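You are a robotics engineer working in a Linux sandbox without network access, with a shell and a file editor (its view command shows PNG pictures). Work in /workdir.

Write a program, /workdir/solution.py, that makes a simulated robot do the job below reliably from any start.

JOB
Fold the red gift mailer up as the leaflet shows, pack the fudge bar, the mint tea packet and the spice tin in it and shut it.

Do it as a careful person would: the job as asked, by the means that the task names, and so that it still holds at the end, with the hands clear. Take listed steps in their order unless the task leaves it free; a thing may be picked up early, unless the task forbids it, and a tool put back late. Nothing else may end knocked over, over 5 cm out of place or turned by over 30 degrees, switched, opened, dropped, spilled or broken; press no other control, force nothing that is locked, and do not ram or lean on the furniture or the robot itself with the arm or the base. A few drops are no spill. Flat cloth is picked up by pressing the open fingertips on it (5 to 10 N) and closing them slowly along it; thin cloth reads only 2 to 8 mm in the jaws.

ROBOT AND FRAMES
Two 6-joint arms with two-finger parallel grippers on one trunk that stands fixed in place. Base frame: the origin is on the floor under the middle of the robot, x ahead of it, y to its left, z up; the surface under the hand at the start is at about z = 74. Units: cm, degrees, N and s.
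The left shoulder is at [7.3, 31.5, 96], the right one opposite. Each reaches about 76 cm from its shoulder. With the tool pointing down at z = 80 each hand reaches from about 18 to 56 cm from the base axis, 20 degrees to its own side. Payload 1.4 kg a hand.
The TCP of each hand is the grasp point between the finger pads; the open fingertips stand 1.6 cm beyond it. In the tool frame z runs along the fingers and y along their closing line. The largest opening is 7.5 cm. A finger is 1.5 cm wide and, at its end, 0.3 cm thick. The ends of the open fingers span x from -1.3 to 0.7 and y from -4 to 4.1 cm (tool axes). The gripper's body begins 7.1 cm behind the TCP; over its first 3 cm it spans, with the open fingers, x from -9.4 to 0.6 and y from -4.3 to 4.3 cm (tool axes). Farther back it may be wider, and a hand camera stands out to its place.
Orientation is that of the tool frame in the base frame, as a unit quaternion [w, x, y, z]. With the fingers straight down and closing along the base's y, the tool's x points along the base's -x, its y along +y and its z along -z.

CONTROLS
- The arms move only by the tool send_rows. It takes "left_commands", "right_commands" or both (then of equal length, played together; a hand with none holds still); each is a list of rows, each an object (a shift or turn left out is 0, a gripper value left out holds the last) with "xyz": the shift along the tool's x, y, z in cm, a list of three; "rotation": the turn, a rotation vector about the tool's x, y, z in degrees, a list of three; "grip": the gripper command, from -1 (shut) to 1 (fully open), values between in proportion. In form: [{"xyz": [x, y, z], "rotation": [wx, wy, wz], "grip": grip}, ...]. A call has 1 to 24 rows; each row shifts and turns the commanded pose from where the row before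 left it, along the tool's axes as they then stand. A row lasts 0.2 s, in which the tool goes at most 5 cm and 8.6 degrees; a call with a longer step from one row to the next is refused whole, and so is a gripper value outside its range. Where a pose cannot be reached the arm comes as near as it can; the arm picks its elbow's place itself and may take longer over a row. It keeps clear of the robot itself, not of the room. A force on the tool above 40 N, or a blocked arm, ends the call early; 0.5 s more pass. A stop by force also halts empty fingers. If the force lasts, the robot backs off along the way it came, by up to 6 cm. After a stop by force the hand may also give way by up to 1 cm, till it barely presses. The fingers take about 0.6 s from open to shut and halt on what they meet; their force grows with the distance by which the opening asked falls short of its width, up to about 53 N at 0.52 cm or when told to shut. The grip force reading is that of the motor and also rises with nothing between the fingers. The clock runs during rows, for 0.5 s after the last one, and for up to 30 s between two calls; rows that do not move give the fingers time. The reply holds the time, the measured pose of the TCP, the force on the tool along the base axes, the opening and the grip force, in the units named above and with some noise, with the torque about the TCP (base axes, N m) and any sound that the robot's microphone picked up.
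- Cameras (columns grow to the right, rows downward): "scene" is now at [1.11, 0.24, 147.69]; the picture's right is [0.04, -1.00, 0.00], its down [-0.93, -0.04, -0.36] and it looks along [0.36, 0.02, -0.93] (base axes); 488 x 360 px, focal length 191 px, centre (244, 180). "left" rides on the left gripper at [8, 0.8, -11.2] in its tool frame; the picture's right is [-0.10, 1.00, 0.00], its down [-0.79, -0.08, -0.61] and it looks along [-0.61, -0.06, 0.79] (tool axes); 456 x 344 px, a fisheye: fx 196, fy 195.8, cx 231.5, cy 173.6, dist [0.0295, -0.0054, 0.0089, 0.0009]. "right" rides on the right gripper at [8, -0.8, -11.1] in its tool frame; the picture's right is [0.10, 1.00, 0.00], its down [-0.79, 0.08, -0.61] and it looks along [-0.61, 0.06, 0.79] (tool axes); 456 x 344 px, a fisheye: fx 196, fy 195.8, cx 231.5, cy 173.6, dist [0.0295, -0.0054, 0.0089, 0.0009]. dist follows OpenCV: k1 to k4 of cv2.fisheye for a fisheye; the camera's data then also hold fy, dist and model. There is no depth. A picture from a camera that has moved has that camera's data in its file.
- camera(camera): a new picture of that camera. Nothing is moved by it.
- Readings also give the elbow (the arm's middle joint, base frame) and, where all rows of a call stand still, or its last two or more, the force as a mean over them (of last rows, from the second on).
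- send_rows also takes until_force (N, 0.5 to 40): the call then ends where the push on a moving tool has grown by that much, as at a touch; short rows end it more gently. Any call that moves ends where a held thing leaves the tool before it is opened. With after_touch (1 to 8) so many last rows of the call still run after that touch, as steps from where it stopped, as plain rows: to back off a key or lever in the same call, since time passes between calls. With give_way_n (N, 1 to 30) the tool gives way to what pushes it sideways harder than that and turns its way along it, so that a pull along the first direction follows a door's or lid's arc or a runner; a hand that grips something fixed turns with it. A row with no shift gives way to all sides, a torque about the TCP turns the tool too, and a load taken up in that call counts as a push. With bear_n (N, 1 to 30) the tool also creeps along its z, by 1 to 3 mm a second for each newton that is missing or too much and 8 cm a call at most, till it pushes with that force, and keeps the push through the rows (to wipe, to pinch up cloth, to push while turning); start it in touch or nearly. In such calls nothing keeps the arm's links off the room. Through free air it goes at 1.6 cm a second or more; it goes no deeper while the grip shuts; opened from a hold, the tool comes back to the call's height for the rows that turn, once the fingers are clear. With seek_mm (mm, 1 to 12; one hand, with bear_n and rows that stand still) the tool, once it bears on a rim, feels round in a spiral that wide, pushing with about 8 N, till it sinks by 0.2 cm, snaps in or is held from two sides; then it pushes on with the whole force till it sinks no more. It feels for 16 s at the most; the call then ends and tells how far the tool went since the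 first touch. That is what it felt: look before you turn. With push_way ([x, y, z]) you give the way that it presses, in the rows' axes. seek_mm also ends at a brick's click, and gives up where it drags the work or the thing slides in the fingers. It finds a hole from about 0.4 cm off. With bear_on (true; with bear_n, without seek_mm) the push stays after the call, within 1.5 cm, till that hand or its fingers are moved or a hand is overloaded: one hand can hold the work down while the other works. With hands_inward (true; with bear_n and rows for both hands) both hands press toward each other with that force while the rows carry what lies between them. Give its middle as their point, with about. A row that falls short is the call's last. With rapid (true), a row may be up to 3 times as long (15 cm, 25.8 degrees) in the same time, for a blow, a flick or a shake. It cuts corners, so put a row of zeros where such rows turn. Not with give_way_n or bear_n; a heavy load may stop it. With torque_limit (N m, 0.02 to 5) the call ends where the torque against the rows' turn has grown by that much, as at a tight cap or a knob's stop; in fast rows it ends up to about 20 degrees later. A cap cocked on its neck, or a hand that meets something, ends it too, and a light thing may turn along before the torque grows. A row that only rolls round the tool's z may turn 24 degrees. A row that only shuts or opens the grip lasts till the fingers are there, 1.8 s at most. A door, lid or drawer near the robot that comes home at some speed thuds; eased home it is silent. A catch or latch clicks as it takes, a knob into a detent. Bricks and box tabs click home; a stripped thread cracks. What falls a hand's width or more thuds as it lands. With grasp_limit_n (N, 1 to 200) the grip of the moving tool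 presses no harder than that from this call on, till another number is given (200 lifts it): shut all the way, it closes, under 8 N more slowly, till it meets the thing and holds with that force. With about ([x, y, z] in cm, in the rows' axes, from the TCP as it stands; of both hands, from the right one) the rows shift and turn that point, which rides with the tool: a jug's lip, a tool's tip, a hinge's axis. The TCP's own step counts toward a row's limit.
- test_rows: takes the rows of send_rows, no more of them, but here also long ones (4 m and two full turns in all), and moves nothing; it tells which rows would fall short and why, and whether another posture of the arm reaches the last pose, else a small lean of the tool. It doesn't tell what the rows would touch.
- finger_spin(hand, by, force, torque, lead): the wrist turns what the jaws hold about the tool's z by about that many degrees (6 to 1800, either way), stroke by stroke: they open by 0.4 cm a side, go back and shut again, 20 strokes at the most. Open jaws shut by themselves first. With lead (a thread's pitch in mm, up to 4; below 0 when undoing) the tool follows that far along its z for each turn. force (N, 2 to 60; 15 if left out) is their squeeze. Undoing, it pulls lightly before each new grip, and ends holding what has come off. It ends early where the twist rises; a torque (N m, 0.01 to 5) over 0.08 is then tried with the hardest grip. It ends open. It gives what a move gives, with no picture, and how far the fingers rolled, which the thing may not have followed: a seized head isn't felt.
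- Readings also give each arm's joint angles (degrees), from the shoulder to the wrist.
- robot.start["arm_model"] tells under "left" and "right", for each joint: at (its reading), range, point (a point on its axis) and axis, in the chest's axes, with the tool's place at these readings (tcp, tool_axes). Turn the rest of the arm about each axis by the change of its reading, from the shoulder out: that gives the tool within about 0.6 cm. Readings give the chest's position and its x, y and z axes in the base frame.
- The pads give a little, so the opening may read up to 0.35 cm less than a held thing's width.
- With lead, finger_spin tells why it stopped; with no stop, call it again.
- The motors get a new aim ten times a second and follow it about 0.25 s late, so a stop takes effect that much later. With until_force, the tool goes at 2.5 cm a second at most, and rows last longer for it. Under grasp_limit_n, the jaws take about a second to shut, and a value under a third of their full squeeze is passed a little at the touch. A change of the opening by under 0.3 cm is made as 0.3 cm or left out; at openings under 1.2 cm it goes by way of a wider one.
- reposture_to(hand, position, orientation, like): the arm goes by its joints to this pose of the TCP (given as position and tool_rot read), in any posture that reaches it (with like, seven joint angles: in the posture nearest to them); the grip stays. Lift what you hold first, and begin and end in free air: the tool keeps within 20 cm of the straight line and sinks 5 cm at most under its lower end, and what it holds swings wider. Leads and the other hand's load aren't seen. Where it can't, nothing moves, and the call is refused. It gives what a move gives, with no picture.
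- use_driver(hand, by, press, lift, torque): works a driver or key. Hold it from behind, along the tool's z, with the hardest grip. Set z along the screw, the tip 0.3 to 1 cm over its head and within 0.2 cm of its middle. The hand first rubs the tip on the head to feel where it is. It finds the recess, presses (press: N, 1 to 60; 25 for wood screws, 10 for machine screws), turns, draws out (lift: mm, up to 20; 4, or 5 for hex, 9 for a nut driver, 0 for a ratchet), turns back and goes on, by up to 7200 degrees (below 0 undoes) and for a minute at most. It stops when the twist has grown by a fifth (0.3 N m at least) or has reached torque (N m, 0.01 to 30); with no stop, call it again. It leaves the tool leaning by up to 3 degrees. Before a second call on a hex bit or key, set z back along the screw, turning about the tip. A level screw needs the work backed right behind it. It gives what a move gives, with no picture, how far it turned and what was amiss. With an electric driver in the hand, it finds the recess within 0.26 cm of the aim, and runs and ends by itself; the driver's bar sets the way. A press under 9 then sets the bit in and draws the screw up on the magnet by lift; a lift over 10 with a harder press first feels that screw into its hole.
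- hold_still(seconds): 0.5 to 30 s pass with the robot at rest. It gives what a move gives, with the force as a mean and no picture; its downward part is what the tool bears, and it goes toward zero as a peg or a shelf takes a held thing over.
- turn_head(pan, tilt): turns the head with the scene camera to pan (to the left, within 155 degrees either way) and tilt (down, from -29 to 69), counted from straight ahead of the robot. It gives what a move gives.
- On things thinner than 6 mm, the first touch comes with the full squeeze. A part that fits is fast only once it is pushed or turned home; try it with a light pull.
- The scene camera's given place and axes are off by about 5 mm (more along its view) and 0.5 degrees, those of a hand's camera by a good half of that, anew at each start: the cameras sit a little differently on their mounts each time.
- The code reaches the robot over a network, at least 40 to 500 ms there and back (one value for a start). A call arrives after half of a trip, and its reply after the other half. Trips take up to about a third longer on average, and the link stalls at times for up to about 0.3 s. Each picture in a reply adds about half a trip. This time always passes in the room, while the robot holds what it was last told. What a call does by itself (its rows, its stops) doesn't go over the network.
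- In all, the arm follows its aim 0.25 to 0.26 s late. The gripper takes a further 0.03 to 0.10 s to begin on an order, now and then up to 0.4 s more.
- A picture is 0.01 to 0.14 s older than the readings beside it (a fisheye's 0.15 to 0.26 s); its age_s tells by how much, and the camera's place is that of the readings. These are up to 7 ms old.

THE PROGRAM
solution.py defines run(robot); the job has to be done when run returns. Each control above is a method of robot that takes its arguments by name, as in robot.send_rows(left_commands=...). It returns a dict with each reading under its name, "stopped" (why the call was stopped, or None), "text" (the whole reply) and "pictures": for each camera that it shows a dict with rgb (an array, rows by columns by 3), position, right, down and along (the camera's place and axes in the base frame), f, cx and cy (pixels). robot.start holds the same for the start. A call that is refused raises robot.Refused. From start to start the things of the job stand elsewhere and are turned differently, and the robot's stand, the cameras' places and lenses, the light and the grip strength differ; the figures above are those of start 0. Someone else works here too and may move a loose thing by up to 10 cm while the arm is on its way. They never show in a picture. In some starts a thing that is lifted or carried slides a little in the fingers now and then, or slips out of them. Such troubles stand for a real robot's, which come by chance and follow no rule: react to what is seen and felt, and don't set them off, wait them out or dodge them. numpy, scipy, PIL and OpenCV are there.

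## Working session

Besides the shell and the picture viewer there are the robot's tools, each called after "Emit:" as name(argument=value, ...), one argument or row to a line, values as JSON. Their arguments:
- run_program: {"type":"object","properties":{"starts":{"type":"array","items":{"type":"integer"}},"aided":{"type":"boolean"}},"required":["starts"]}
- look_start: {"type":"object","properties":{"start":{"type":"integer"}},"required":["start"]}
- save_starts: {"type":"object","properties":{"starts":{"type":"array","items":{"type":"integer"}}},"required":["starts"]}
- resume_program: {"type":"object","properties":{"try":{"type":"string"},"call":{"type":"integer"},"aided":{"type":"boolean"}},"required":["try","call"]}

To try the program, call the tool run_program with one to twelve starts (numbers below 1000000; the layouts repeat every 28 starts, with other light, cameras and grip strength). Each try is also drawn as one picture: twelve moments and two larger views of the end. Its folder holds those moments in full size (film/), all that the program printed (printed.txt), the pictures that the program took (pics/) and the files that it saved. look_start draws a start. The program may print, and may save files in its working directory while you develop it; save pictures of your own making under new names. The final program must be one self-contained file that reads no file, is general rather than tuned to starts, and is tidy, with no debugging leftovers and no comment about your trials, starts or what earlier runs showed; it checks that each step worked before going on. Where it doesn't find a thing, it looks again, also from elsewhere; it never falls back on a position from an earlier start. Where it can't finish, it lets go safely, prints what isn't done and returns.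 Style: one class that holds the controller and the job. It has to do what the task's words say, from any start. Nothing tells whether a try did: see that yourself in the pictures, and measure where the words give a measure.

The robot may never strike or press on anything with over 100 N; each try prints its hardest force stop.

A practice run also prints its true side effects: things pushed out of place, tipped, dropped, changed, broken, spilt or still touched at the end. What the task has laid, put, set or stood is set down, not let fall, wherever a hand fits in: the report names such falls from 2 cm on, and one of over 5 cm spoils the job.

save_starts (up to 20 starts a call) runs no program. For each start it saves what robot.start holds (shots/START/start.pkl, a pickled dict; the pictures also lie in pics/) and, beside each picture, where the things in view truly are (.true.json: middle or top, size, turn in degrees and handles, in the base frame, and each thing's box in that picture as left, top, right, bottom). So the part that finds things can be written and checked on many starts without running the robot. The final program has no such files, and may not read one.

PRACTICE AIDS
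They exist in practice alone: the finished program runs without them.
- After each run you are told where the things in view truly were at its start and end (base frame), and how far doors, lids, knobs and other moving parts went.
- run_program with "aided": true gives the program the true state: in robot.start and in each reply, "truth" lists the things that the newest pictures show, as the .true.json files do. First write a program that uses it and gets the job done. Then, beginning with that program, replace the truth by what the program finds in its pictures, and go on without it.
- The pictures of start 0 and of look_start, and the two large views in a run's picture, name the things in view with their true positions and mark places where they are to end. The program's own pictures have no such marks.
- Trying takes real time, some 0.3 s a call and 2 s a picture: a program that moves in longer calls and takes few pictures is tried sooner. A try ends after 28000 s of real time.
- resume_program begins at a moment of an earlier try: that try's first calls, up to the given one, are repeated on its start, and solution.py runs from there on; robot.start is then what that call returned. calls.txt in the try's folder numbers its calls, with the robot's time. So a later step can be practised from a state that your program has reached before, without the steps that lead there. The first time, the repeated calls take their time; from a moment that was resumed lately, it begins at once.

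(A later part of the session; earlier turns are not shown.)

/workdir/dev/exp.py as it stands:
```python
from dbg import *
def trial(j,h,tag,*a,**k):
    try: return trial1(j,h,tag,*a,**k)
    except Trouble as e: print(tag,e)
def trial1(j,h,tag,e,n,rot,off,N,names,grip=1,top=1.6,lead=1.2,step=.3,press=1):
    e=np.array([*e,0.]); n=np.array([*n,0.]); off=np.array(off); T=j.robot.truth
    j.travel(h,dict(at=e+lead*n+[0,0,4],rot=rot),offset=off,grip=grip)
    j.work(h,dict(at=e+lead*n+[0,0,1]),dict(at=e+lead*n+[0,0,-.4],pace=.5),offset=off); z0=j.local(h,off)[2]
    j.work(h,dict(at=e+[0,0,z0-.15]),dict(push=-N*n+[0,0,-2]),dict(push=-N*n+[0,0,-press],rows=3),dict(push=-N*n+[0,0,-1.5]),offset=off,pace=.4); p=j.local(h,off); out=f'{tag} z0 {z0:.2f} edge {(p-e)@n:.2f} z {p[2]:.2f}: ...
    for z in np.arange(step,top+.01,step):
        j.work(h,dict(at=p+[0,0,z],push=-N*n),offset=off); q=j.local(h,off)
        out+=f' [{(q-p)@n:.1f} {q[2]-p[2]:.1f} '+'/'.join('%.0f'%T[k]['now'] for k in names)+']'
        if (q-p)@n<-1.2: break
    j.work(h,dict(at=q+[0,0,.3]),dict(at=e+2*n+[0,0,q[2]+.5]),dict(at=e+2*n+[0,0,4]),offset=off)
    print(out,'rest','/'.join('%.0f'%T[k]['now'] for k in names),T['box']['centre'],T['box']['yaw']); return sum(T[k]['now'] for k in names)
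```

```bash
cd /workdir; cat src/20_see.py; cat dev/dbg.py; cat dev/stub.py; cat dev/ev.py
```

```text
    # ---------------------------------------------------------------- the mailer's model

    def build_model(self):
        """Samples the panels' edges, and draws a map that tells the panel at each place of the flat blank."""
        self.panel_map = np.full((1000, 1100), -1, np.int16)
        points, normals, panels = [], [], []
        self.moved_by = np.zeros((len(NAMES), len(NAMES)), bool)
        for i, (name, (parent, _, _, outline)) in enumerate(PANELS.items()):
            outline = np.array(outline, float)
            cv2.fillPoly(self.panel_map, [np.round((outline + [27.5, 16]) * 320 - 8).astype(np.int32)], i, shift=4)
            if parent:
                self.moved_by[i] = self.moved_by[NAMES.index(parent)]
                self.moved_by[i, i] = True
            for a, b in zip(outline, np.roll(outline, -1, 0)):
                count = int(np.linalg.norm(b - a) / .7)
                along = unit(b - a)
                for t in (np.arange(count) + 1) / (count + 1):
                    points.append([*(a + (b - a) * t), CARD / 2])
                    normals.append([along[1], -along[0], 0])
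                    panels.append(i)
        self.edge_points, self.edge_normals, self.edge_panels = np.array(points), np.array(normals), np.array(panels)

    def frame(self, x=None):
        """Origin and axes of the mailer."""
        x = self.x if x is None else x
        return x[:3] + TABLE * UP, turn([x[3], x[4], 0]) @ turn(x[5] * UP)

    def angle(self, name):
        return np.degrees(self.x[CREASE[name]])

    def unfold(self, x):
        """For each panel the map from the flat blank to the base frame, and the twist of its crease."""
        shift, rot = self.frame(x)
        rots, shifts, twists = [rot], [shift], [np.zeros(6)]
        for name in NAMES[1:]:
            parent, pivot, axis, _ = PANELS[name]
            i, pivot, axis = NAMES.index(parent), np.array([*pivot, CARD / 2]), np.array([*axis, 0.])
            at, way = rots[i] @ pivot + shifts[i], rots[i] @ axis
            rots.append(rots[i] @ turn(axis * x[CREASE[name]]))
            shifts.append(at - rots[-1] @ pivot)
            twists.append(np.r_[way, cross(at, way)])
        return np.array(rots), np.array(shifts), np.array(twists)

    def cast(self, rots, shifts, origin, rays, panels=np.arange(len(NAMES))):
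        """The nearest of some panels (-1 for none) that each ray meets, and its distance."""
        starts = np.einsum('kij,ki->kj', rots[panels], origin - shifts[panels])[:, None]
        ways = rays @ rots[panels]
        depth = (CARD / 2 - starts[..., 2]) / np.where(np.abs(ways[..., 2]) < 1e-6, 1e-6, ways[..., 2])
        columns, rows = (np.clip((starts[..., i] + depth * ways[..., i] + corner) * 20, 0, last).astype(int)
                         for i, corner, last in ((0, 27.5, 1099), (1, 16, 999)))
        hit = (self.panel_map[rows, columns] == panels[:, None]) & (depth > 0)
        depth = np.where(hit, depth, np.inf)
        return np.where(hit.any(0), panels[depth.argmin(0)], -1), depth.min(0)

    # ---------------------------------------------------------------- cameras

    def shoot(self, camera):
        """Takes a picture and keeps with it what the fitting needs."""
        view = dict(self.robot.camera(camera=camera)['pictures'][camera], name=camera)
        view['at'] = np.array(view['position'], float)
        view['axes'] = Rotation.from_matrix(np.column_stack([view['right'], view['down'], view['along']])).as_matrix()
        view['error'] = np.zeros(7)
        view['arms'] = {hand: (self.joints(hand), self.reading[hand + '_gripper_width']) for hand in HANDS}
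        if camera in HANDS:
            view['q'] = self.read_joints(camera)
            view['bend'] = self.bend(camera, view['q'])
            p, rot = self.chain(camera, view['q'])[:2]
            view['at'], view['axes'] = (view['at'] - p) @ rot, rot.T @ view['axes']
        return self.develop(view)

    def develop(self, view):
        rgb = cv2.GaussianBlur(view['rgb'].astype(np.float32), (0, 0), .7)
        view['light'] = np.log(rgb.sum(2) + 20)
        view['red'] = rgb[..., 0] - 1.25 * rgb[..., 1]
        view['redness'] = (rgb[..., 0] - rgb[..., 1]) / (rgb[..., 0] + rgb[..., 1] + 10)
        view['clear'] = self.clear_of_robot(view)
        tint = -np.diff(np.log(rgb + 6))
        pixel = self.pixels(view, self.table_grid(1, 0)[22:-22, 28:56])
        pixel = pixel[(sample(view['clear'], pixel) > 0) & (sample(view['redness'], pixel) < .28)]
        for i, name in enumerate(('warm', 'yellow')):
            view[name] = tint[..., i] - (np.median(sample(tint[..., i], pixel)) if len(pixel) else 0)
        return view

    def place_camera(self, view, x=None):
        """A view's camera pose, the pose of what carries it, and the twists of its mount and of the view's own error."""
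        x = self.x if x is None else x
        name = view['name']
        if name in HANDS:
            p, rot, points, axes = self.chain(name, view['q'] + view['bend'] + x[OFFSET[name]] + view['error'][:6])
        else:
            p, rot = np.zeros(3), np.eye(3)
        mount = x[MOUNT[name]] + (0 if name in HANDS else view['error'][:6])
        at, look = p + rot @ (view['at'] + mount[:3]), rot @ turn(mount[3:]) @ view['axes']
        mount_twists = np.block([[np.zeros((3, 3)), rot.T], [rot.T, cross(at, rot.T)]])
        return at, look, (p, rot), mount_twists, np.hstack([axes, cross(points, axes)]) if name in HANDS else mount_twists

    def project(self, view, local, x=None):
        """Pixels of points given in a camera's own axes."""
        scale = 1 + (self.x if x is None else x)[LENS[view['name']]]
        if view.get('model') == 'fisheye':
            radius = np.hypot(local[..., 0], local[..., 1]) + 1e-9
            theta = np.minimum(np.arctan2(radius, local[..., 2]), 1.5)
            scale = scale * theta * np.polyval([*view['dist'][::-1], 1], theta ** 2) / radius
        else:
            scale = scale / np.maximum(local[..., 2], 1)
        return local[..., :2] * scale[..., None] * [view['f'], view.get('fy', view['f'])] + [view['cx'], view['cy']]

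    def pixels(self, view, points):
        at, look = self.place_camera(view)[:2]
        return self.project(view, (points - at) @ look)

    def clear_of_robot(self, view):
        """Mask of the pixels that neither the arms nor the fisheye's rim hide."""
        height, width = view['rgb'].shape[:2]
        mask = np.zeros((height, width), np.uint8)
        mask[4:-4, 4:-4] = 1
        if view['name'] in HANDS:
            mask &= cv2.circle(np.zeros_like(mask), (width // 2, height // 2), width // 2 - 10, 1, -1)
        at, look = self.place_camera(view)[:2]
        for hand, (q, opening) in view['arms'].items():
            p, rot, points, _ = self.chain(hand, q)
            own = hand == view['name']
            if own:
                p, rot = self.place_camera(view)[2]
            for hull in self.hand_hulls(opening)[:4 if own else 5]:
                local = (p + hull @ rot.T - at) @ look
                local = np.concatenate([local + (local[:, None] - local) * t for t in (0, .25, .5)]).reshape(-1, 3)
                local = local[unit(local)[:, 2] > .15]
                if len(local) > 2:
                    corners = cv2.convexHull(np.round(self.project(view, local)).astype(np.int32))
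                    cv2.fillConvexPoly(mask, corners, 0)
                    cv2.polylines(mask, [corners], True, 0, 7)
            for a, b in [] if own else zip(points[1:5], points[2:6]):
                for local in (np.linspace(a, b, 10) - at) @ look:
                    if unit(local)[2] > .2:
                        radius = view['f'] * 4.8 / max(np.linalg.norm(local), 6)
                        cv2.circle(mask, tuple(int(v) for v in self.project(view, local)), int(radius), 0, -1)
        return mask

    # ---------------------------------------------------------------- fitting the model to pictures

    def visible_edges(self, view, x, rots, shifts):
        """The model's edge points that a view should show: place, panel, pixel, outward normal and kind."""
        at, look = self.place_camera(view, x)[:2]
        rot, panels = rots[self.edge_panels], self.edge_panels
        middle = np.einsum('nij,nj->ni', rot, self.edge_points) + shifts[panels]
        outward, face = np.einsum('nij,nj->ni', rot, self.edge_normals), rot[:, :, 2]
        distance = np.linalg.norm(middle - at, axis=1)
        ray = (middle - at) / distance[:, None]
        slant = (ray * face).sum(1)
        points = middle - face * np.sign(slant)[:, None] * CARD / 2
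        across = unit(cross(ray, cross(face, outward)))
        across *= np.sign((across * outward).sum(1))[:, None]
        pixel = self.project(view, (points - at) @ look, x)
        along = unit(self.project(view, (points + .05 * cross(face, outward) - at) @ look, x) - pixel)
        normal = along[:, ::-1] * [1, -1]
        normal *= np.sign(((self.project(view, (points + .05 * across - at) @ look, x) - pixel) * normal).sum(1))[:, None]
        margin = across * (2.5 / view['f'])
        inside, _ = self.cast(rots, shifts, at, ray - margin)
        outside, behind = self.cast(rots, shifts, at, ray + margin)
        beyond, _ = self.cast(rots, shifts, at, ray + 2 * margin)
        contrast = np.abs((face * rots[outside, :, 2]).sum(1)) < .8
        silhouette = (outside < 0) & (beyond < 0)
        overlap = (outside >= 0) & (outside != panels) & ((behind > distance + 2) | contrast & (behind > distance - 1))
        keep = (inside == panels) & (np.abs(slant) > .12) & (silhouette | overlap) & (((points - at) @ look)[:, 2] > 1)
        for reach in (-3, 3):
            keep &= sample(view['clear'], pixel + reach * normal) > 0
        return points[keep], panels[keep], pixel[keep], normal[keep], silhouette[keep]

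    def edge_strength(self, view, pixel, normal, silhouette, steps):
        """How much each place along the normals looks like the edge: red to not red, or a step of light."""
        places = pixel[:, None] + steps[:, None] * normal[:, None]
        red, light = sample(view['red'], places), sample(view['light'], places)
        inner = sample(view['red'], places - 2.5 * normal[:, None])
        is_red = sample(view['redness'], places - 2.5 * normal[:, None]) > .3
        stays_red = sample(view['redness'], places + 2.5 * normal[:, None]) > .3
        fall = -gaussian_filter1d(red, 1.2, order=1, mode='nearest') * 6 / np.maximum(inner, 15)
        step = np.abs(gaussian_filter1d(light, 1.2, order=1, mode='nearest')) * 30
        strength = np.where(silhouette[:, None], fall * ~stays_red, np.minimum(step, .6 + .1 * step) * stays_red)
        return strength * is_red * (sample(view['clear'], places) > 0)

    def best_step(self, strength, steps, reach):
        """Offset of the likeliest edge along each normal, and its strength."""
        peaks = (strength[:, 1:-1] >= strength[:, :-2]) & (strength[:, 1:-1] >= strength[:, 2:])
        best = (peaks * strength[:, 1:-1] * np.exp(-.5 * (steps[1:-1] / reach) ** 2)).argmax(1) + 1
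        before, peak, after = (strength[np.arange(len(best)), best + k] for k in (-1, 0, 1))
        between = np.clip(.5 * (after - before) / np.maximum(2 * peak - before - after, 1e-6), -.5, .5)
        return steps[best] + .5 * between, peak

    def finger_edges(self, view, x, steps, reach):
        """Matches the open fingers' outlines, which tell how the camera sits on the hand."""
        at, look, (p, rot) = self.place_camera(view, x)[:3]
        points, normals = [], []
        for side in (1, -1):
            for i, (a, b) in enumerate(np.array(FINGER_EDGES) * [1, side, 1]):
                line = p + np.linspace(a, b, 2 + int(np.linalg.norm(b - a) / .5)) @ rot.T
                pixel = self.project(view, (line - at) @ look, x)
                normal = unit(np.gradient(pixel, axis=0))[:, ::-1] * [1, -1]
                points.append(line)
                normals.append(normal * np.sign(normal[:, :1]) * side * (1 if i < 2 else -1))
        points, normal = np.vstack(points), np.vstack(normals)
        places = self.project(view, (points - at) @ look, x)[:, None] + steps[:, None] * normal[:, None]
        rise = gaussian_filter1d(sample(view['rgb'][..., 0].astype(np.float32), places), 1.6, order=1, mode='nearest') / 15
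        found, strength = self.best_step(rise, steps, reach)
        return points, normal, found, np.clip(2 * strength - .6, 0, 1)

    def wrenches(self, view, x, points, normal):
        """How far each edge moves along its normal in the picture, for a twist of its point and for the lens."""
        at, look = self.place_camera(view, x)[:2]
        local = (points - at) @ look
        pixel = self.project(view, local, x)
        pull = np.stack([((self.project(view, local + .01 * row, x) - pixel) * normal).sum(1) for row in look], 1) * 100
        return np.hstack([cross(points, pull), pull]), ((pixel - [view['cx'], view['cy']]) * normal).sum(1)

    def fit(self, views, reaches=(6, 4, 3, 2, 1.5, 1.5), start=None, fingers=False):
        """Fits the estimate to the edges in some views. Gives the state, its covariance and the edges' agreement."""
        x = (self.x if start is None else start).copy()
        size = SIZE + 7 * len(views)
        prior = np.zeros((size, size))
        prior[:SIZE, :SIZE] = np.linalg.inv(self.cov)
        for i, view in enumerate(views):
            spread = np.radians([.12, .12, .15, .25, .25, .3]) if view['name'] in HANDS else [.03] * 3 + [.0005] * 3
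            own = np.arange(7) + SIZE + 7 * i
            prior[own, own] = np.r_[spread, .3] ** -2.
            view['error'] = np.zeros(7)
        for reach in reaches:
            steps = np.arange(-2 * reach - 1, 2 * reach + 1.1, .5)
            rots, shifts, twists = self.unfold(x)
            pose_twists = np.block([[np.zeros((3, 3)), np.eye(3)], [np.eye(3), cross(shifts[0], np.eye(3))]])
            normal_matrix = prior.copy()
            gradient = -prior @ np.concatenate([x - self.x] + [view['error'] for view in views])
            seen, matched = np.zeros(len(NAMES)), np.zeros(len(NAMES))
            for i, view in enumerate(views):
                name, own = view['name'], SIZE + 7 * i
                mount_twists, own_twists = self.place_camera(view, x)[3:]
                points, panels, pixel, normal, silhouette = self.visible_edges(view, x, rots, shifts)
                found, strength = self.best_step(self.edge_strength(view, pixel, normal, silhouette, steps), steps, reach)
                miss = found - view['error'][6] * silhouette
                trust = np.clip(3 * strength - .6, 0, 1) * np.where(silhouette, 1, .3)
                wrench, zoom = self.wrenches(view, x, points, normal)
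                jac = np.zeros((len(points), size))
                jac[:, POSE] = wrench @ pose_twists.T
                jac[:, 6:22] = (wrench @ twists.T * self.moved_by[panels])[:, 1:]
                jac[:, MOUNT[name]] = -wrench @ mount_twists.T
< truncated lines 245-321 >
            self.wait(.5)
        self.doubt(shift)
        views = [self.shoot(camera) for camera in ('scene', *hands)]
        self.update(views, shift)
        return views[0]

    def sight_lines(self, view):
        """A camera's place, rays toward the mailer, and the area of red (above 0) or of other things that each shows."""
        at, look = self.place_camera(view)[:2]
        way = self.frame()[0] + self.frame()[1] @ [0, 5, 4] - at
        step = .7 / np.clip(np.linalg.norm(way), 27, 70)
        turns = np.stack(np.meshgrid(*[np.arange(-1.15, 1.15, step)] * 2), -1).reshape(-1, 2)
        theta = np.linalg.norm(turns, axis=1, keepdims=True)
        local = np.hstack([turns * np.sinc(theta / np.pi), np.cos(theta)])
        local = local[np.linalg.norm(cross(local, way @ look), axis=1) < 34]
        pixel = self.project(view, local)
        lit = np.clip(2 * (sample(view['light'], pixel) - 4.6), 0, 1)
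        area = .5 * np.clip((sample(view['redness'], pixel) - .3) / .06, -lit, 1) * sample(view['clear'], pixel)
        return at, local[area != 0] @ look.T, area[area != 0]

    def merit(self, lines, result):
        """How well a fit explains the pictures: by the red that its panels cover, and by their edges."""
        rots, shifts, _ = self.unfold(result['x'])
        covered = sum(area[self.cast(rots, shifts, at, rays)[0] >= 0].sum() for at, rays, area in lines)
        return covered + (.8 * result['matched'] - .3 * result['seen']).sum()

    def scan(self, lines, x, name):
        """The angle at which a crease's panels cover the red best, and what that gains over its angle in x."""
        moved, x, now = self.moved_by[:, NAMES.index(name)], x.copy(), x[CREASE[name]]
        rots, shifts, _ = self.unfold(x)
        free = [self.cast(rots, shifts, at, rays, np.flatnonzero(~moved))[0] < 0 for at, rays, _ in lines]
        lines = [(at, rays[kept], area[kept]) for (at, rays, area), kept in zip(lines, free)]
        angles, gains = np.r_[now, np.radians(np.arange(*SWING[name.split()[-1]], 6))], []
        for x[CREASE[name]] in angles:
            rots, shifts, _ = self.unfold(x)
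            gains.append(sum(area[self.cast(rots, shifts, at, rays, np.flatnonzero(moved))[0] >= 0].sum() for at, rays, area in lines))
        gains = np.array(gains) - gains[0] - 2 * np.abs(angles - now)
        return gains.max(), angles[gains.argmax()]

    def refit(self, views, lines, start):
        """Fits from a start, then tries other angles for the creases that are unsure or whose edges aren't found."""
        self.x, prior, tried = start, self.cov.copy(), set()
        best = self.fit(views)
        best['merit'] = self.merit(lines, best)
        for _ in range(4):
            missed = (best['seen'] - 1.6 * best['matched']) @ self.moved_by
            names = [name for i, name in enumerate(NAMES) if i and name not in tried and not self.is_fixed(name)
                     and (missed[i] > 2 or prior[CREASE[name], CREASE[name]] > np.radians(4.5) ** 2)]
            gain, angle, name = max([(*self.scan(lines, best['x'], name), name) for name in names] + [(0, 0, '')])
            if gain < 3:
                break
            tried.add(name)
            kept = self.x.copy(), self.cov.copy()
            self.expect(8, **{name: np.degrees(angle)})
            other = self.fit(views)
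            other['merit'] = self.merit(lines, other)
            if other['merit'] > best['merit'] + 3:
                best = other
            else:
                self.x, self.cov = kept
        self.cov = prior
        return best

    def is_fixed(self, name):
        """Whether a latched side holds a crease."""
        words = name.split()
        return bool(self.done) if name in ('front', 'back') else words[0] in self.done and words[-1] != 'wing'

    def update(self, views, shift):
        """Fits the estimate to some views, and searches the table for the mailer if it isn't where it should be."""
        start, lines = self.x.copy(), [self.sight_lines(view) for view in views]
        results = [self.refit(views, lines, start.copy())] if shift < 3 else []
        if not results or results[0]['share'] < .6:
            self.x = start
            self.doubt(3)
            results.append(self.refit(views, lines, self.search(views[0], range(-32, 33, 4))))
            results[-1]['merit'] -= 10
        self.result = max(results, key=lambda result: result['merit'])
        self.accept(views, self.result)
import sys,os,pickle,glob,time,copy,traceback,importlib
import sol
from sol import *
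from PIL import Image
np.set_printoptions(precision=2,suppress=True,linewidth=200)
TN={'front wall':'front','back wall':'back','lid':'lid','tuck flap':'flap'}
for h in HANDS: TN.update({f'{h} front ear':f'{h} front ear',f'{h} back ear':f'{h} back ear',f'{h} lid wing':f'{h} wing',f'{h} outer wall':f'{h} outer',f'{h} wall top':f'{h} top',f'{h} inner wall':f'{h} inner'})
SHORT={n:''.join(w[0] for w in n.split()) if ' ' in n else n for n in NAMES}
STATIC=('robot','panel_map','edge_points','edge_normals','edge_panels','moved_by')
def overlay(j,view,x=None,scale=2):
    x=j.x if x is None else x
    im=cv2.resize(view['rgb'],None,fx=scale,fy=scale,interpolation=cv2.INTER_CUBIC)
    pts,pan,px,n,sil=j.visible_edges(view,x,*j.unfold(x)[:2])
    for p,s in zip(px,sil): cv2.circle(im,tuple(int(v) for v in (p+.5)*scale),1,(0,255,0) if s else (0,255,255),-1)
    cs,_=cv2.findContours(cv2.resize(view['clear'],None,fx=scale,fy=scale),cv2.RETR_LIST,cv2.CHAIN_APPROX_SIMPLE); cv2.drawContours(im,cs,-1,(60,60,255),1)
    return im
def slim(v): return {k:(w.copy() if k=='error' else w) for k,w in v.items() if k not in('light','red','redness','clear','warm','yellow')}
def errors(e,t,stale=(),lim=4):
    d=e-t; d[5]=(d[5]+np.pi)%(2*np.pi)-np.pi; o=[]
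    if np.hypot(*d[:2])>.35 or abs(d[5])>.025: o.append(f'{d[0]:.1f},{d[1]:.1f},{np.degrees(d[5]):.1f}')
    if np.hypot(*d[3:5])>.06: o.append(f'tip{np.degrees(np.hypot(*d[3:5])):.0f}')
    return ' '.join(o+[f'{SHORT[k]}{np.degrees(d[i]):+.0f}' for k,i in CREASE.items() if abs(d[i])>np.radians(lim) and k not in stale])
class Abort(Exception): pass
class Spy:
    def __init__(s,robot): s.r=robot; s.start=robot.start; s.Refused=robot.Refused; s.n=0; s.job=None; s.truth={}; s.marks=[]; s.see(robot.start)
    def see(s,r):
        for t in r.get('truth') or []:
            n=t['name'].replace('red gift mailer','').strip() or 'box'; s.truth[TN.get(n,n)]=dict(t,n=s.n)
    def __getattr__(s,k):
        f=getattr(s.r,k)
        def g(**kw):
            r=f(**kw); s.n+=1; s.see(r); s.last=r
            for key in r:
                if not key.startswith(('left_','right_','chest','head','text','truth','time','stopped','pictures','taken')) and 'allow a turn' not in key and 'stops so far' not in key: print('NOTE',s.n,key,str(r[key])[:200])
            for l in r['text'].split(chr(10)):
                if any(w in l.lower() for w in ('click','sound','thud','heard','crack','snap')): print('SOUND',s.n,l[:160])
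            if r.get('stopped'): print('STOP',s.n,r['stopped'])
            return r
        return g
class Dev(MailerJob):
    def __init__(s,robot):
        spy=Spy(robot)
        if robot.start.get('time',1)>0.01 or 'arm_model' not in robot.start:
            src=pickle.load(open('/workdir/dev/resume.pkl','rb')); s.pinned={}; s.treats={}; s.unsettled=set(); s.__dict__.update(src['state']); s.tries={}; s.trace=(); s.until=None; s.patience=2; s.cheat=True; spy.n=src['n']; spy.truth=src['truth']; spy.see(robot.start); s.robot=spy; s.build_model()
            if 'left_position' in robot.start: assert np.abs(np.array(robot.start['right_position'])-s.reading['right_position']).max()<1.5,'wrong resume state'
        else: MailerJob.__init__(s,spy)
    def mark(s,name):
        st={k:v for k,v in s.__dict__.items() if k not in STATIC}; st['reading']={k:v for k,v in s.reading.items() if k!='pictures'}
        pickle.dump(dict(state=st,n=s.robot.n,truth=s.robot.truth),open(f'm_{name}.pkl','wb')); print(f'== {name} call {s.robot.n} t={s.reading["time"]}')
    def shoot(s,c):
        v=MailerJob.shoot(s,c); n=f'p{s.robot.n:03d}_{c}'; v['n']=s.robot.n
        if not s.inlook: pickle.dump(dict(view=slim(v),x=s.x.copy(),cov=s.cov.copy(),truth=copy.deepcopy(s.robot.truth),n=s.robot.n),open(n+'.pkl','wb')); Image.fromarray(v['rgb']).save(n+'.png')
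        return v
    inlook=False; cheat=True
    def look(s,shift=.4):
        s.inlook=True; s.n0=s.robot.n
        try: return MailerJob.look(s,shift)
        finally: s.inlook=False
    def update(s,views,shift):
        rec=dict(views=[slim(v) for v in views],x=s.x.copy(),cov=s.cov.copy(),shift=shift,tag=sys._getframe(3).f_code.co_name+'<'+sys._getframe(4).f_code.co_name,pinned=list(s.pinned)); drift=dict(s.drift)
        if not hasattr(s,'bias'): s.bias=np.zeros(3)
        MailerJob.update(s,views,shift); est=s.x.copy(); out=''
        if 'box' in s.robot.truth:
            s.tx=est.copy(); t=s.true_state(s.n0); t[22:]=rec['x'][22:]; t[[0,1,5]]+=s.bias; rec['true']=t; rec['stale']=set(s.stale); out=errors(est,t,s.stale)
            if s.cheat:
                for k in s.stale: t[CREASE[k]]=rec['x'][CREASE[k]]
                if np.hypot(*t[3:5])<.03: t[2:5]=0
                s.x=t.copy(); s.drift=drift; c=s.cov; s.cov=rec['cov']*0; s.cov[22:,22:]=rec['cov'][22:,22:]; s.cov[:22,:22]=np.diag(np.minimum(np.diag(c)[:22],[.04]*3+[1e-4]*3+[1e-3]*16))
        pickle.dump(rec,open(f'l{s.robot.n:03d}.pkl','wb')); s.show(f"L {rec['tag']} [{out}]",since=s.n0)
    def calibrate(s):
        MailerJob.calibrate(s)
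        if 'box' in s.robot.truth:
            s.tx=s.x.copy(); x=s.true_state(s.robot.n-1); s.bias=s.x[[0,1,5]]-x[[0,1,5]]; s.bias[2]=(s.bias[2]+np.pi)%(2*np.pi)-np.pi; print('bias',s.bias*[1,1,57.3],'edge',s.edge,'place',s.blank_place)
    def insist(s,what,done,step,*a,**k):
        def step2(*a):
            s.mark(f'{s.robot.n:03d}'); s.tries=getattr(s,'tries',{}); k=what+str([s.angle(n)>v for n,v in (('front',10),('back',6),('back',22),('left inner',12),('right inner',12))]); s.tries[k]=s.tries.get(k,0)+1
            if s.tries[k]>s.patience: raise Abort(what)
            step(*a)
        if s.until and s.until in what: raise Abort('until')
        MailerJob.insist(s,what,done,step2,*a,**k)
    until=None; patience=2; trace=()
    def work(s,hand,*stops,offset=TIP,**k):
        if sys._getframe(1).f_code.co_name not in s.trace: return MailerJob.work(s,hand,*stops,offset=offset,**k)
        for st in stops:
            MailerJob.work(s,hand,st,offset=offset,**k); offset=st.get('pad',offset); s.log(' . '+','.join('%.1f'%a for a in st.get('push',(0,0,0))),hand,offset)
    def align(s,goal):
        MailerJob.align(s,goal); s.mark(f'{s.robot.n:03d}')
    def log(s,tag='',hand=None,offset=TIP): s.show(tag,hand,np.asarray(offset)*[1,SIDE[hand] if hand else 1,1])
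    def peek(s,*cams):
        for c in cams: s.shoot(c)
    def true_state(s,since=None):
        from scipy.optimize import least_squares
        T={k:t for k,t in s.robot.truth.items() if t['n']>=(since or s.robot.n)}; T['box']=s.robot.truth['box']; x=getattr(s,'tx',s.x).copy(); t=T['box']; x[:2]=t['centre'][:2]; x[5]=np.radians(t['yaw']); x[2:5]=0
        for k in CREASE:
            if k in T and 'now' in T[k]: x[CREASE[k]]=np.radians(T[k]['now'])
        def res(d):
            y=x.copy(); y[:22]+=d; R,S,_=s.unfold(y); o=[d[:6]*[1,1,.1,1,1,10],[d[CREASE[k]]*(100 if k in T else .05) for k in CREASE]]
            for i,n in enumerate(NAMES):
                k='box' if i==0 else n
                if k in T:
                    P=np.array(PANELS[n][3]); o.append(R[i]@np.r_[(P.min(0)+P.max(0))/2,.15]+S[i]-T[k]['centre'])
            return np.concatenate(o)
        x[:22]+=least_squares(res,np.zeros(22),loss='soft_l1',f_scale=.2,max_nfev=15).x; s.tx=x; kids={k:[n for i,n in enumerate(NAMES) if s.moved_by[i,NAMES.index(k)]] for k in CREASE}
        s.stale={k for k in CREASE if not any(n in T for n in kids[k])}; return x
    def show(s,tag='',hand=None,offset=TIP,since=None):
        T=s.robot.truth; t=T.get('box'); f=lambda v:','.join('%.1f'%a for a in v); o,B=s.frame(); out=f'{s.robot.n} {tag}'
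        if hand:
            p,R=s.chain(hand,s.goal[hand])[:2]; out+=f" d {f((p+R@offset-o)@B)} at {f((s.point(hand,offset)-o)@B)} F {','.join('%.0f'%a for a in np.array(s.reading[hand+'_wrist_force'])@B)}"
        if t: x=np.degrees(s.true_state(since)); out+=f" | {f(t['centre'])} {t['yaw']:.0f} t{t['tilt']} "+' '.join(f"{SHORT[k]}={x[CREASE[k]]:.0f}{'?' if k in s.stale else ''}" for k in CREASE if abs(x[CREASE[k]])>1.5)
        print(out)
    def items(s):
        o,B=s.ground(); print('  items',' | '.join(f"{n[:3]} {np.round(s.robot.truth[n]['centre'],1).tolist()} box {np.round((s.robot.truth[n]['centre']-o)@B,1).tolist()} {s.robot.truth[n]['yaw']:.0f} t{s.robot.truth[n]['tilt']}{'' if s.robot.truth[n]['n']==s.robot.n else '?'}" for n in TREATS if n in s.robot.truth))
def main(robot,f,cls=Dev):
    so=sys.stdout; sys.stdout=open('out.txt','w',buffering=1); j=None
    try: j=cls(robot); f(j)
    except Abort as e: print('ABORT',e)
    except Exception: print(traceback.format_exc(limit=-4).replace("    ","").replace("^","").replace("~","")[-420:])
    finally:
        if j: j.mark('end')
        sys.stdout=so
def offline(start=0):
    class R: pass
    r=R(); r.start=pickle.load(open(f'/workdir/shots/{start}/start.pkl','rb')); return MailerJob(r)
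def loadview(j,f):
    d=pickle.load(open(f,'rb')); j.x=d['x']; j.cov=d['cov']; return j.develop(d['view']),d
import sys; sys.path.insert(0,'/workdir/dev')
from exp import *
def job(j): j.do_job()
def run(robot): main(robot,job)
# offline evaluation of update() on the recorded looks
from dbg import *
J={}
def load(f):
    st=int(f.split('start')[1].split('/')[0])
    if st not in J:
        J[st]=offline(st%28 if not os.path.exists(f'/workdir/shots/{st}') else st)
    j=J[st]; d=pickle.load(open(f,'rb'))
    if 'true' not in d: return None,None,None
    if 'arms' in d: j.arms=d['arms']
    j.x=d['x'].copy(); j.cov=d['cov'].copy(); t=d['true']
    j.done=d.get('done',{h for h in HANDS if abs(np.degrees(t[CREASE[h+' top']])-81)<7 and abs(np.degrees(t[CREASE[h+' inner']])-99)<7})
    views=[j.develop(dict(v,error=np.zeros(7))) for v in d['views']]
    return j,d,views
def files(pat): return sorted(f for p in pat.split() for f in glob.glob(f'/workdir/runs/{p}*/l[0-9]*.pkl'))
def name(f): return f.split('/')[-2].replace('_start','s')+' '+f.split('/')[-1][1:-4]
if __name__=='__main__':
    for f in files(sys.argv[1]):
        j,d,views=load(f)
        if j is None or len(sys.argv)>2 and not re.search(sys.argv[2],d['tag']): continue
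        t0=time.time(); pe=errors(j.x,d['true'],d['stale'],6); j.update(views,d['shift']); e=errors(j.x,d['true'],d['stale'])
        if e or j.result['share']<.6: print(name(f),d['tag'][:22],len(views),'%.2f %.1fs'%(j.result['share'],time.time()-t0),f'[{pe}] -> [{e}]',flush=True)
```

```bash
cd /workdir; sed -n 243,325p src/20_see.py; cat src/70_job.py
```

```text
                jac[:, 6:22] = (wrench @ twists.T * self.moved_by[panels])[:, 1:]
                jac[:, MOUNT[name]] = -wrench @ mount_twists.T
                jac[:, own:own + 6] = -wrench @ own_twists.T
                jac[:, own + 6], jac[:, LENS[name]] = silhouette, zoom
                if name in HANDS:
                    jac[:, OFFSET[name]] = jac[:, own:own + 6]
                np.add.at(seen, panels, np.where(silhouette, 1, .3))
                np.add.at(matched, panels, trust * (np.abs(miss) < 1.5))
                if fingers and name in HANDS:
                    points, normal, finger_miss, finger_trust = self.finger_edges(view, x, steps, reach)
                    wrench, zoom = self.wrenches(view, x, points, normal)
                    more = np.zeros((len(points), size))
                    more[:, MOUNT[name]], more[:, LENS[name]] = -wrench @ mount_twists.T, zoom
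                    jac, miss, trust = np.vstack([jac, more]), np.r_[miss, finger_miss], np.r_[trust, finger_trust]
                weight = trust / (1 + (miss / (.6 * reach)) ** 2) ** 2 / max(1, .6 * reach) ** 2
                normal_matrix += (jac.T * weight) @ jac
                gradient += jac.T @ (weight * miss)
            step = np.linalg.solve(normal_matrix, gradient)
            x += step[:SIZE]
            for i, view in enumerate(views):
                view['error'] = view['error'] + step[SIZE + 7 * i:SIZE + 7 * i + 7]
        return dict(x=x, cov=np.linalg.inv(normal_matrix)[:SIZE, :SIZE], seen=seen, matched=matched,
                    share=matched.sum() / (seen.sum() + 1), errors=[view['error'] for view in views])

    def accept(self, views, result):
        self.x, self.cov = result['x'], result['cov']
        for view, error in zip(views, result['errors']):
            view['error'] = error
            if view['name'] in HANDS:
                self.drift[view['name']] = error[:6]

    def doubt(self, shift):
        """Widens the estimate of the mailer's place by some cm, and of its creases a little."""
        self.cov[POSE, POSE] += np.diag(np.square([shift, shift, 0, 0, 0, shift / 12]))
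        self.cov[6:22, 6:22] += np.diag(np.radians(np.where(np.abs(self.x[6:22]) > .05, 1.5, .3)) ** 2)

    def expect(self, spread, hand='', **angles):
        """Sets creases, those of a side for its hand, to the angles that a move should have left them at."""
        for name, angle in angles.items():
            i = CREASE[name if name in CREASE else f"{hand} {name.replace('_', ' ')}"]
            self.cov[i] = self.cov[:, i] = 0
            self.x[i], self.cov[i, i] = np.radians(angle), np.radians(spread) ** 2

    def expect_tip(self, spread, angle):
        """Sets how far the base is tipped up about its back crease, by the weight of the lid."""
        way = np.r_[5.65, -heading(np.degrees(self.x[5]))[:2]]
        self.cov[2:5] = self.cov[:, 2:5] = 0
        self.x[2:5], self.cov[2:5, 2:5] = np.radians(angle) * way, np.radians(spread) ** 2 * np.outer(way, way) + 1e-6 * np.eye(3)

    def table_grid(self, cell, height=CARD):
        xs, ys = np.meshgrid(np.arange(5, 95, cell), np.arange(-70, 70, cell))
        return np.stack([xs, ys, np.full_like(xs, TABLE + height)], -1)

    def search(self, view, turns):
        """Slides and turns the mailer's silhouette over the scene picture; gives the state that covers the red best."""
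        cell, x = .7, self.x.copy()
        grid = self.table_grid(cell)
        pixel = self.pixels(view, grid)
        red = (np.where(sample(view['redness'], pixel) > .3, 1, -1) * sample(view['clear'], pixel)).astype(np.float32)
        red = cv2.copyMakeBorder(red, 48, 48, 48, 48, cv2.BORDER_CONSTANT, value=0)
        at = self.place_camera(view)[0]
        patch = np.stack([*np.meshgrid(np.arange(-48, 49) * cell, np.arange(-48, 49) * cell), np.zeros((97, 97))], -1)
        rays = unit(patch + [x[0], x[1], TABLE + CARD] - at).reshape(-1, 3)
        best = -np.inf, x
        for change in turns:
            trial = x.copy()
            trial[5] += np.radians(change)
            shape = (self.cast(*self.unfold(trial)[:2], at, rays)[0] >= 0).reshape(97, 97).astype(np.float32)
            scores = cv2.matchTemplate(red, shape, cv2.TM_CCORR)
            row, column = np.unravel_index(scores.argmax(), scores.shape)
            if scores[row, column] > best[0]:
                trial[:2] = grid[row, column, :2]
                best = scores[row, column], trial
        return best[1]

    def look(self, shift=.4):
        """Brings the estimate up to date, after the mailer may have moved by some cm. Gives the head's view."""
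        hands = [hand for hand in HANDS if shift < 3 and abs(self.point(hand)[1]) < 41]
        if hands:
            self.wait(.5)
        self.doubt(shift)
        views = [self.shoot(camera) for camera in ('scene', *hands)]
        self.update(views, shift)

    # ---------------------------------------------------------------- the job

    def recover(self):
        """Lets go of everything, parks the hands and looks the mailer over."""
        for hand in sorted(HANDS, key=lambda hand: hand in self.pinned):
            self.pinned.pop(hand, None)
            try:
                x, y, z = self.local(hand)
                if z < 14:
                    self.work(hand, dict(at=(x, y, z)))
                    self.set_grip(hand, max(self.reading[hand + '_gripper_width'] / 3.75 - 1, -.3), grasp_limit_n=200)
                    self.work(hand, dict(at=(x + 5 * (10 < x < 30), y, max(z, 11))), dict(at=(max(x + 5, 20), y, 14)))
            except Trouble:
                self.settle(hand)
            self.park(hand)
        self.front_holder = None

    def insist(self, what, done, step, *arguments, tries=4):
        """Repeats a step till it is seen to have worked."""
        for _ in range(tries):
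            if not done():
                self.log(f'>> {what}')
                try:
                    step(*arguments)
                except Trouble as trouble:
                    self.log(f'TROUBLE {trouble}')
                    self.recover()
                    if self.blank_place:
                        self.look(3)
        if not done():
            raise Trouble(what)

    def place_blank(self):
        """Brings the blank to where the hands reach all of it; once it is creased, roughly there will do.

        Gives the hand that is nearer to its wing.
        """
        slack = 1 if self.angle('back') < 5 else 3.5
        if not self.treats or self.x[0] < 34.2 or self.misplaced(complex(*self.x[:2]), self.x[5], self.blank_place, slack) > 0:
            self.park(*HANDS)
            self.clear_table(self.blank_place)
            self.look(3)
            self.align(self.blank_place)
        return min(HANDS, key=lambda hand: self.homeward(hand, self.placed(hand, dict(at=(10, 23, 0)))['at']))

    def raise_front(self):
        hand = self.place_blank()
        (self.fold_front if self.angle('front') > 10 else self.crease_front if self.angle('back') > 5 else self.crease_back)(hand)

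    def raise_rear(self):
        hand = self.place_blank()
        (self.fold_back if self.angle('back') > 22 else self.raise_back)(hand)

    def close_side(self, hand):
        self.take_front(OTHER[hand])
        clicks, rolled = self.clicks, self.angle(hand + ' top') + self.angle(hand + ' inner')
        if rolled < 12:
            return self.crease_side(hand)
        standing = rolled > 160 and self.angle(hand + ' outer') > 80
        if self.done and not standing:
            self.open_wing(hand)
        for _ in range(2):
            if not self.done and self.angle('back') < 85:
                self.straighten_back(hand)
        if standing:
            self.travel(hand, dict(at=(22, -4, 13), rot=aim(-90, 0, -21)), dict(at=(9, -2, 11), rot=aim(-90, 0, -21)), grip=-.3)
        else:
            self.roll_side(hand)
        self.latch_side(hand, clicks)

    def close_lid(self, hand):
        self.take_front(OTHER[hand])
        self.catch_flap(hand)
        self.leave_front()
        self.park(OTHER[hand])
        self.shut_lid(hand)
        self.expect(4, lid=90, flap=90)
        self.look(1)

    def do_job(self):
        self.insist('the blank is not found', lambda: self.blank_place, self.calibrate)
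        self.insist('the front wall is not up', lambda: self.angle('front') > 70, self.raise_front, tries=12)
        if not self.done:
            self.insist('the back wall is not up', lambda: self.angle('back') > 86, self.raise_rear, tries=6)
        for hand in (OTHER[self.hooked], self.hooked):
            if hand in self.done:
                continue
            for wall in ('back', 'front'):
                self.insist(f'the {hand} {wall} ear is not in', lambda: self.angle(f'{hand} {wall} ear') > 82, self.fold_ear, hand, wall)
            self.insist(f'the {hand} side is not latched', lambda: hand in self.done, self.close_side, hand, tries=6)
        self.insist('the tuck flap is not bent', lambda: self.angle('flap') > 58, self.bend_flap, self.hooked)
        if self.treats:
            self.free_hands()
        for name in TREATS:
            self.insist(f'the {name} is not packed', lambda: name not in self.treats, self.pack, name, tries=6)
        for hand in HANDS:
            self.insist(f'the {hand} wing is not folded', lambda: self.angle(hand + ' wing') > 90, self.fold_wing, hand)
        self.insist('the lid is not shut', lambda: self.lid_lean() > 84, self.close_lid, 'right')
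        self.free_hands()
```

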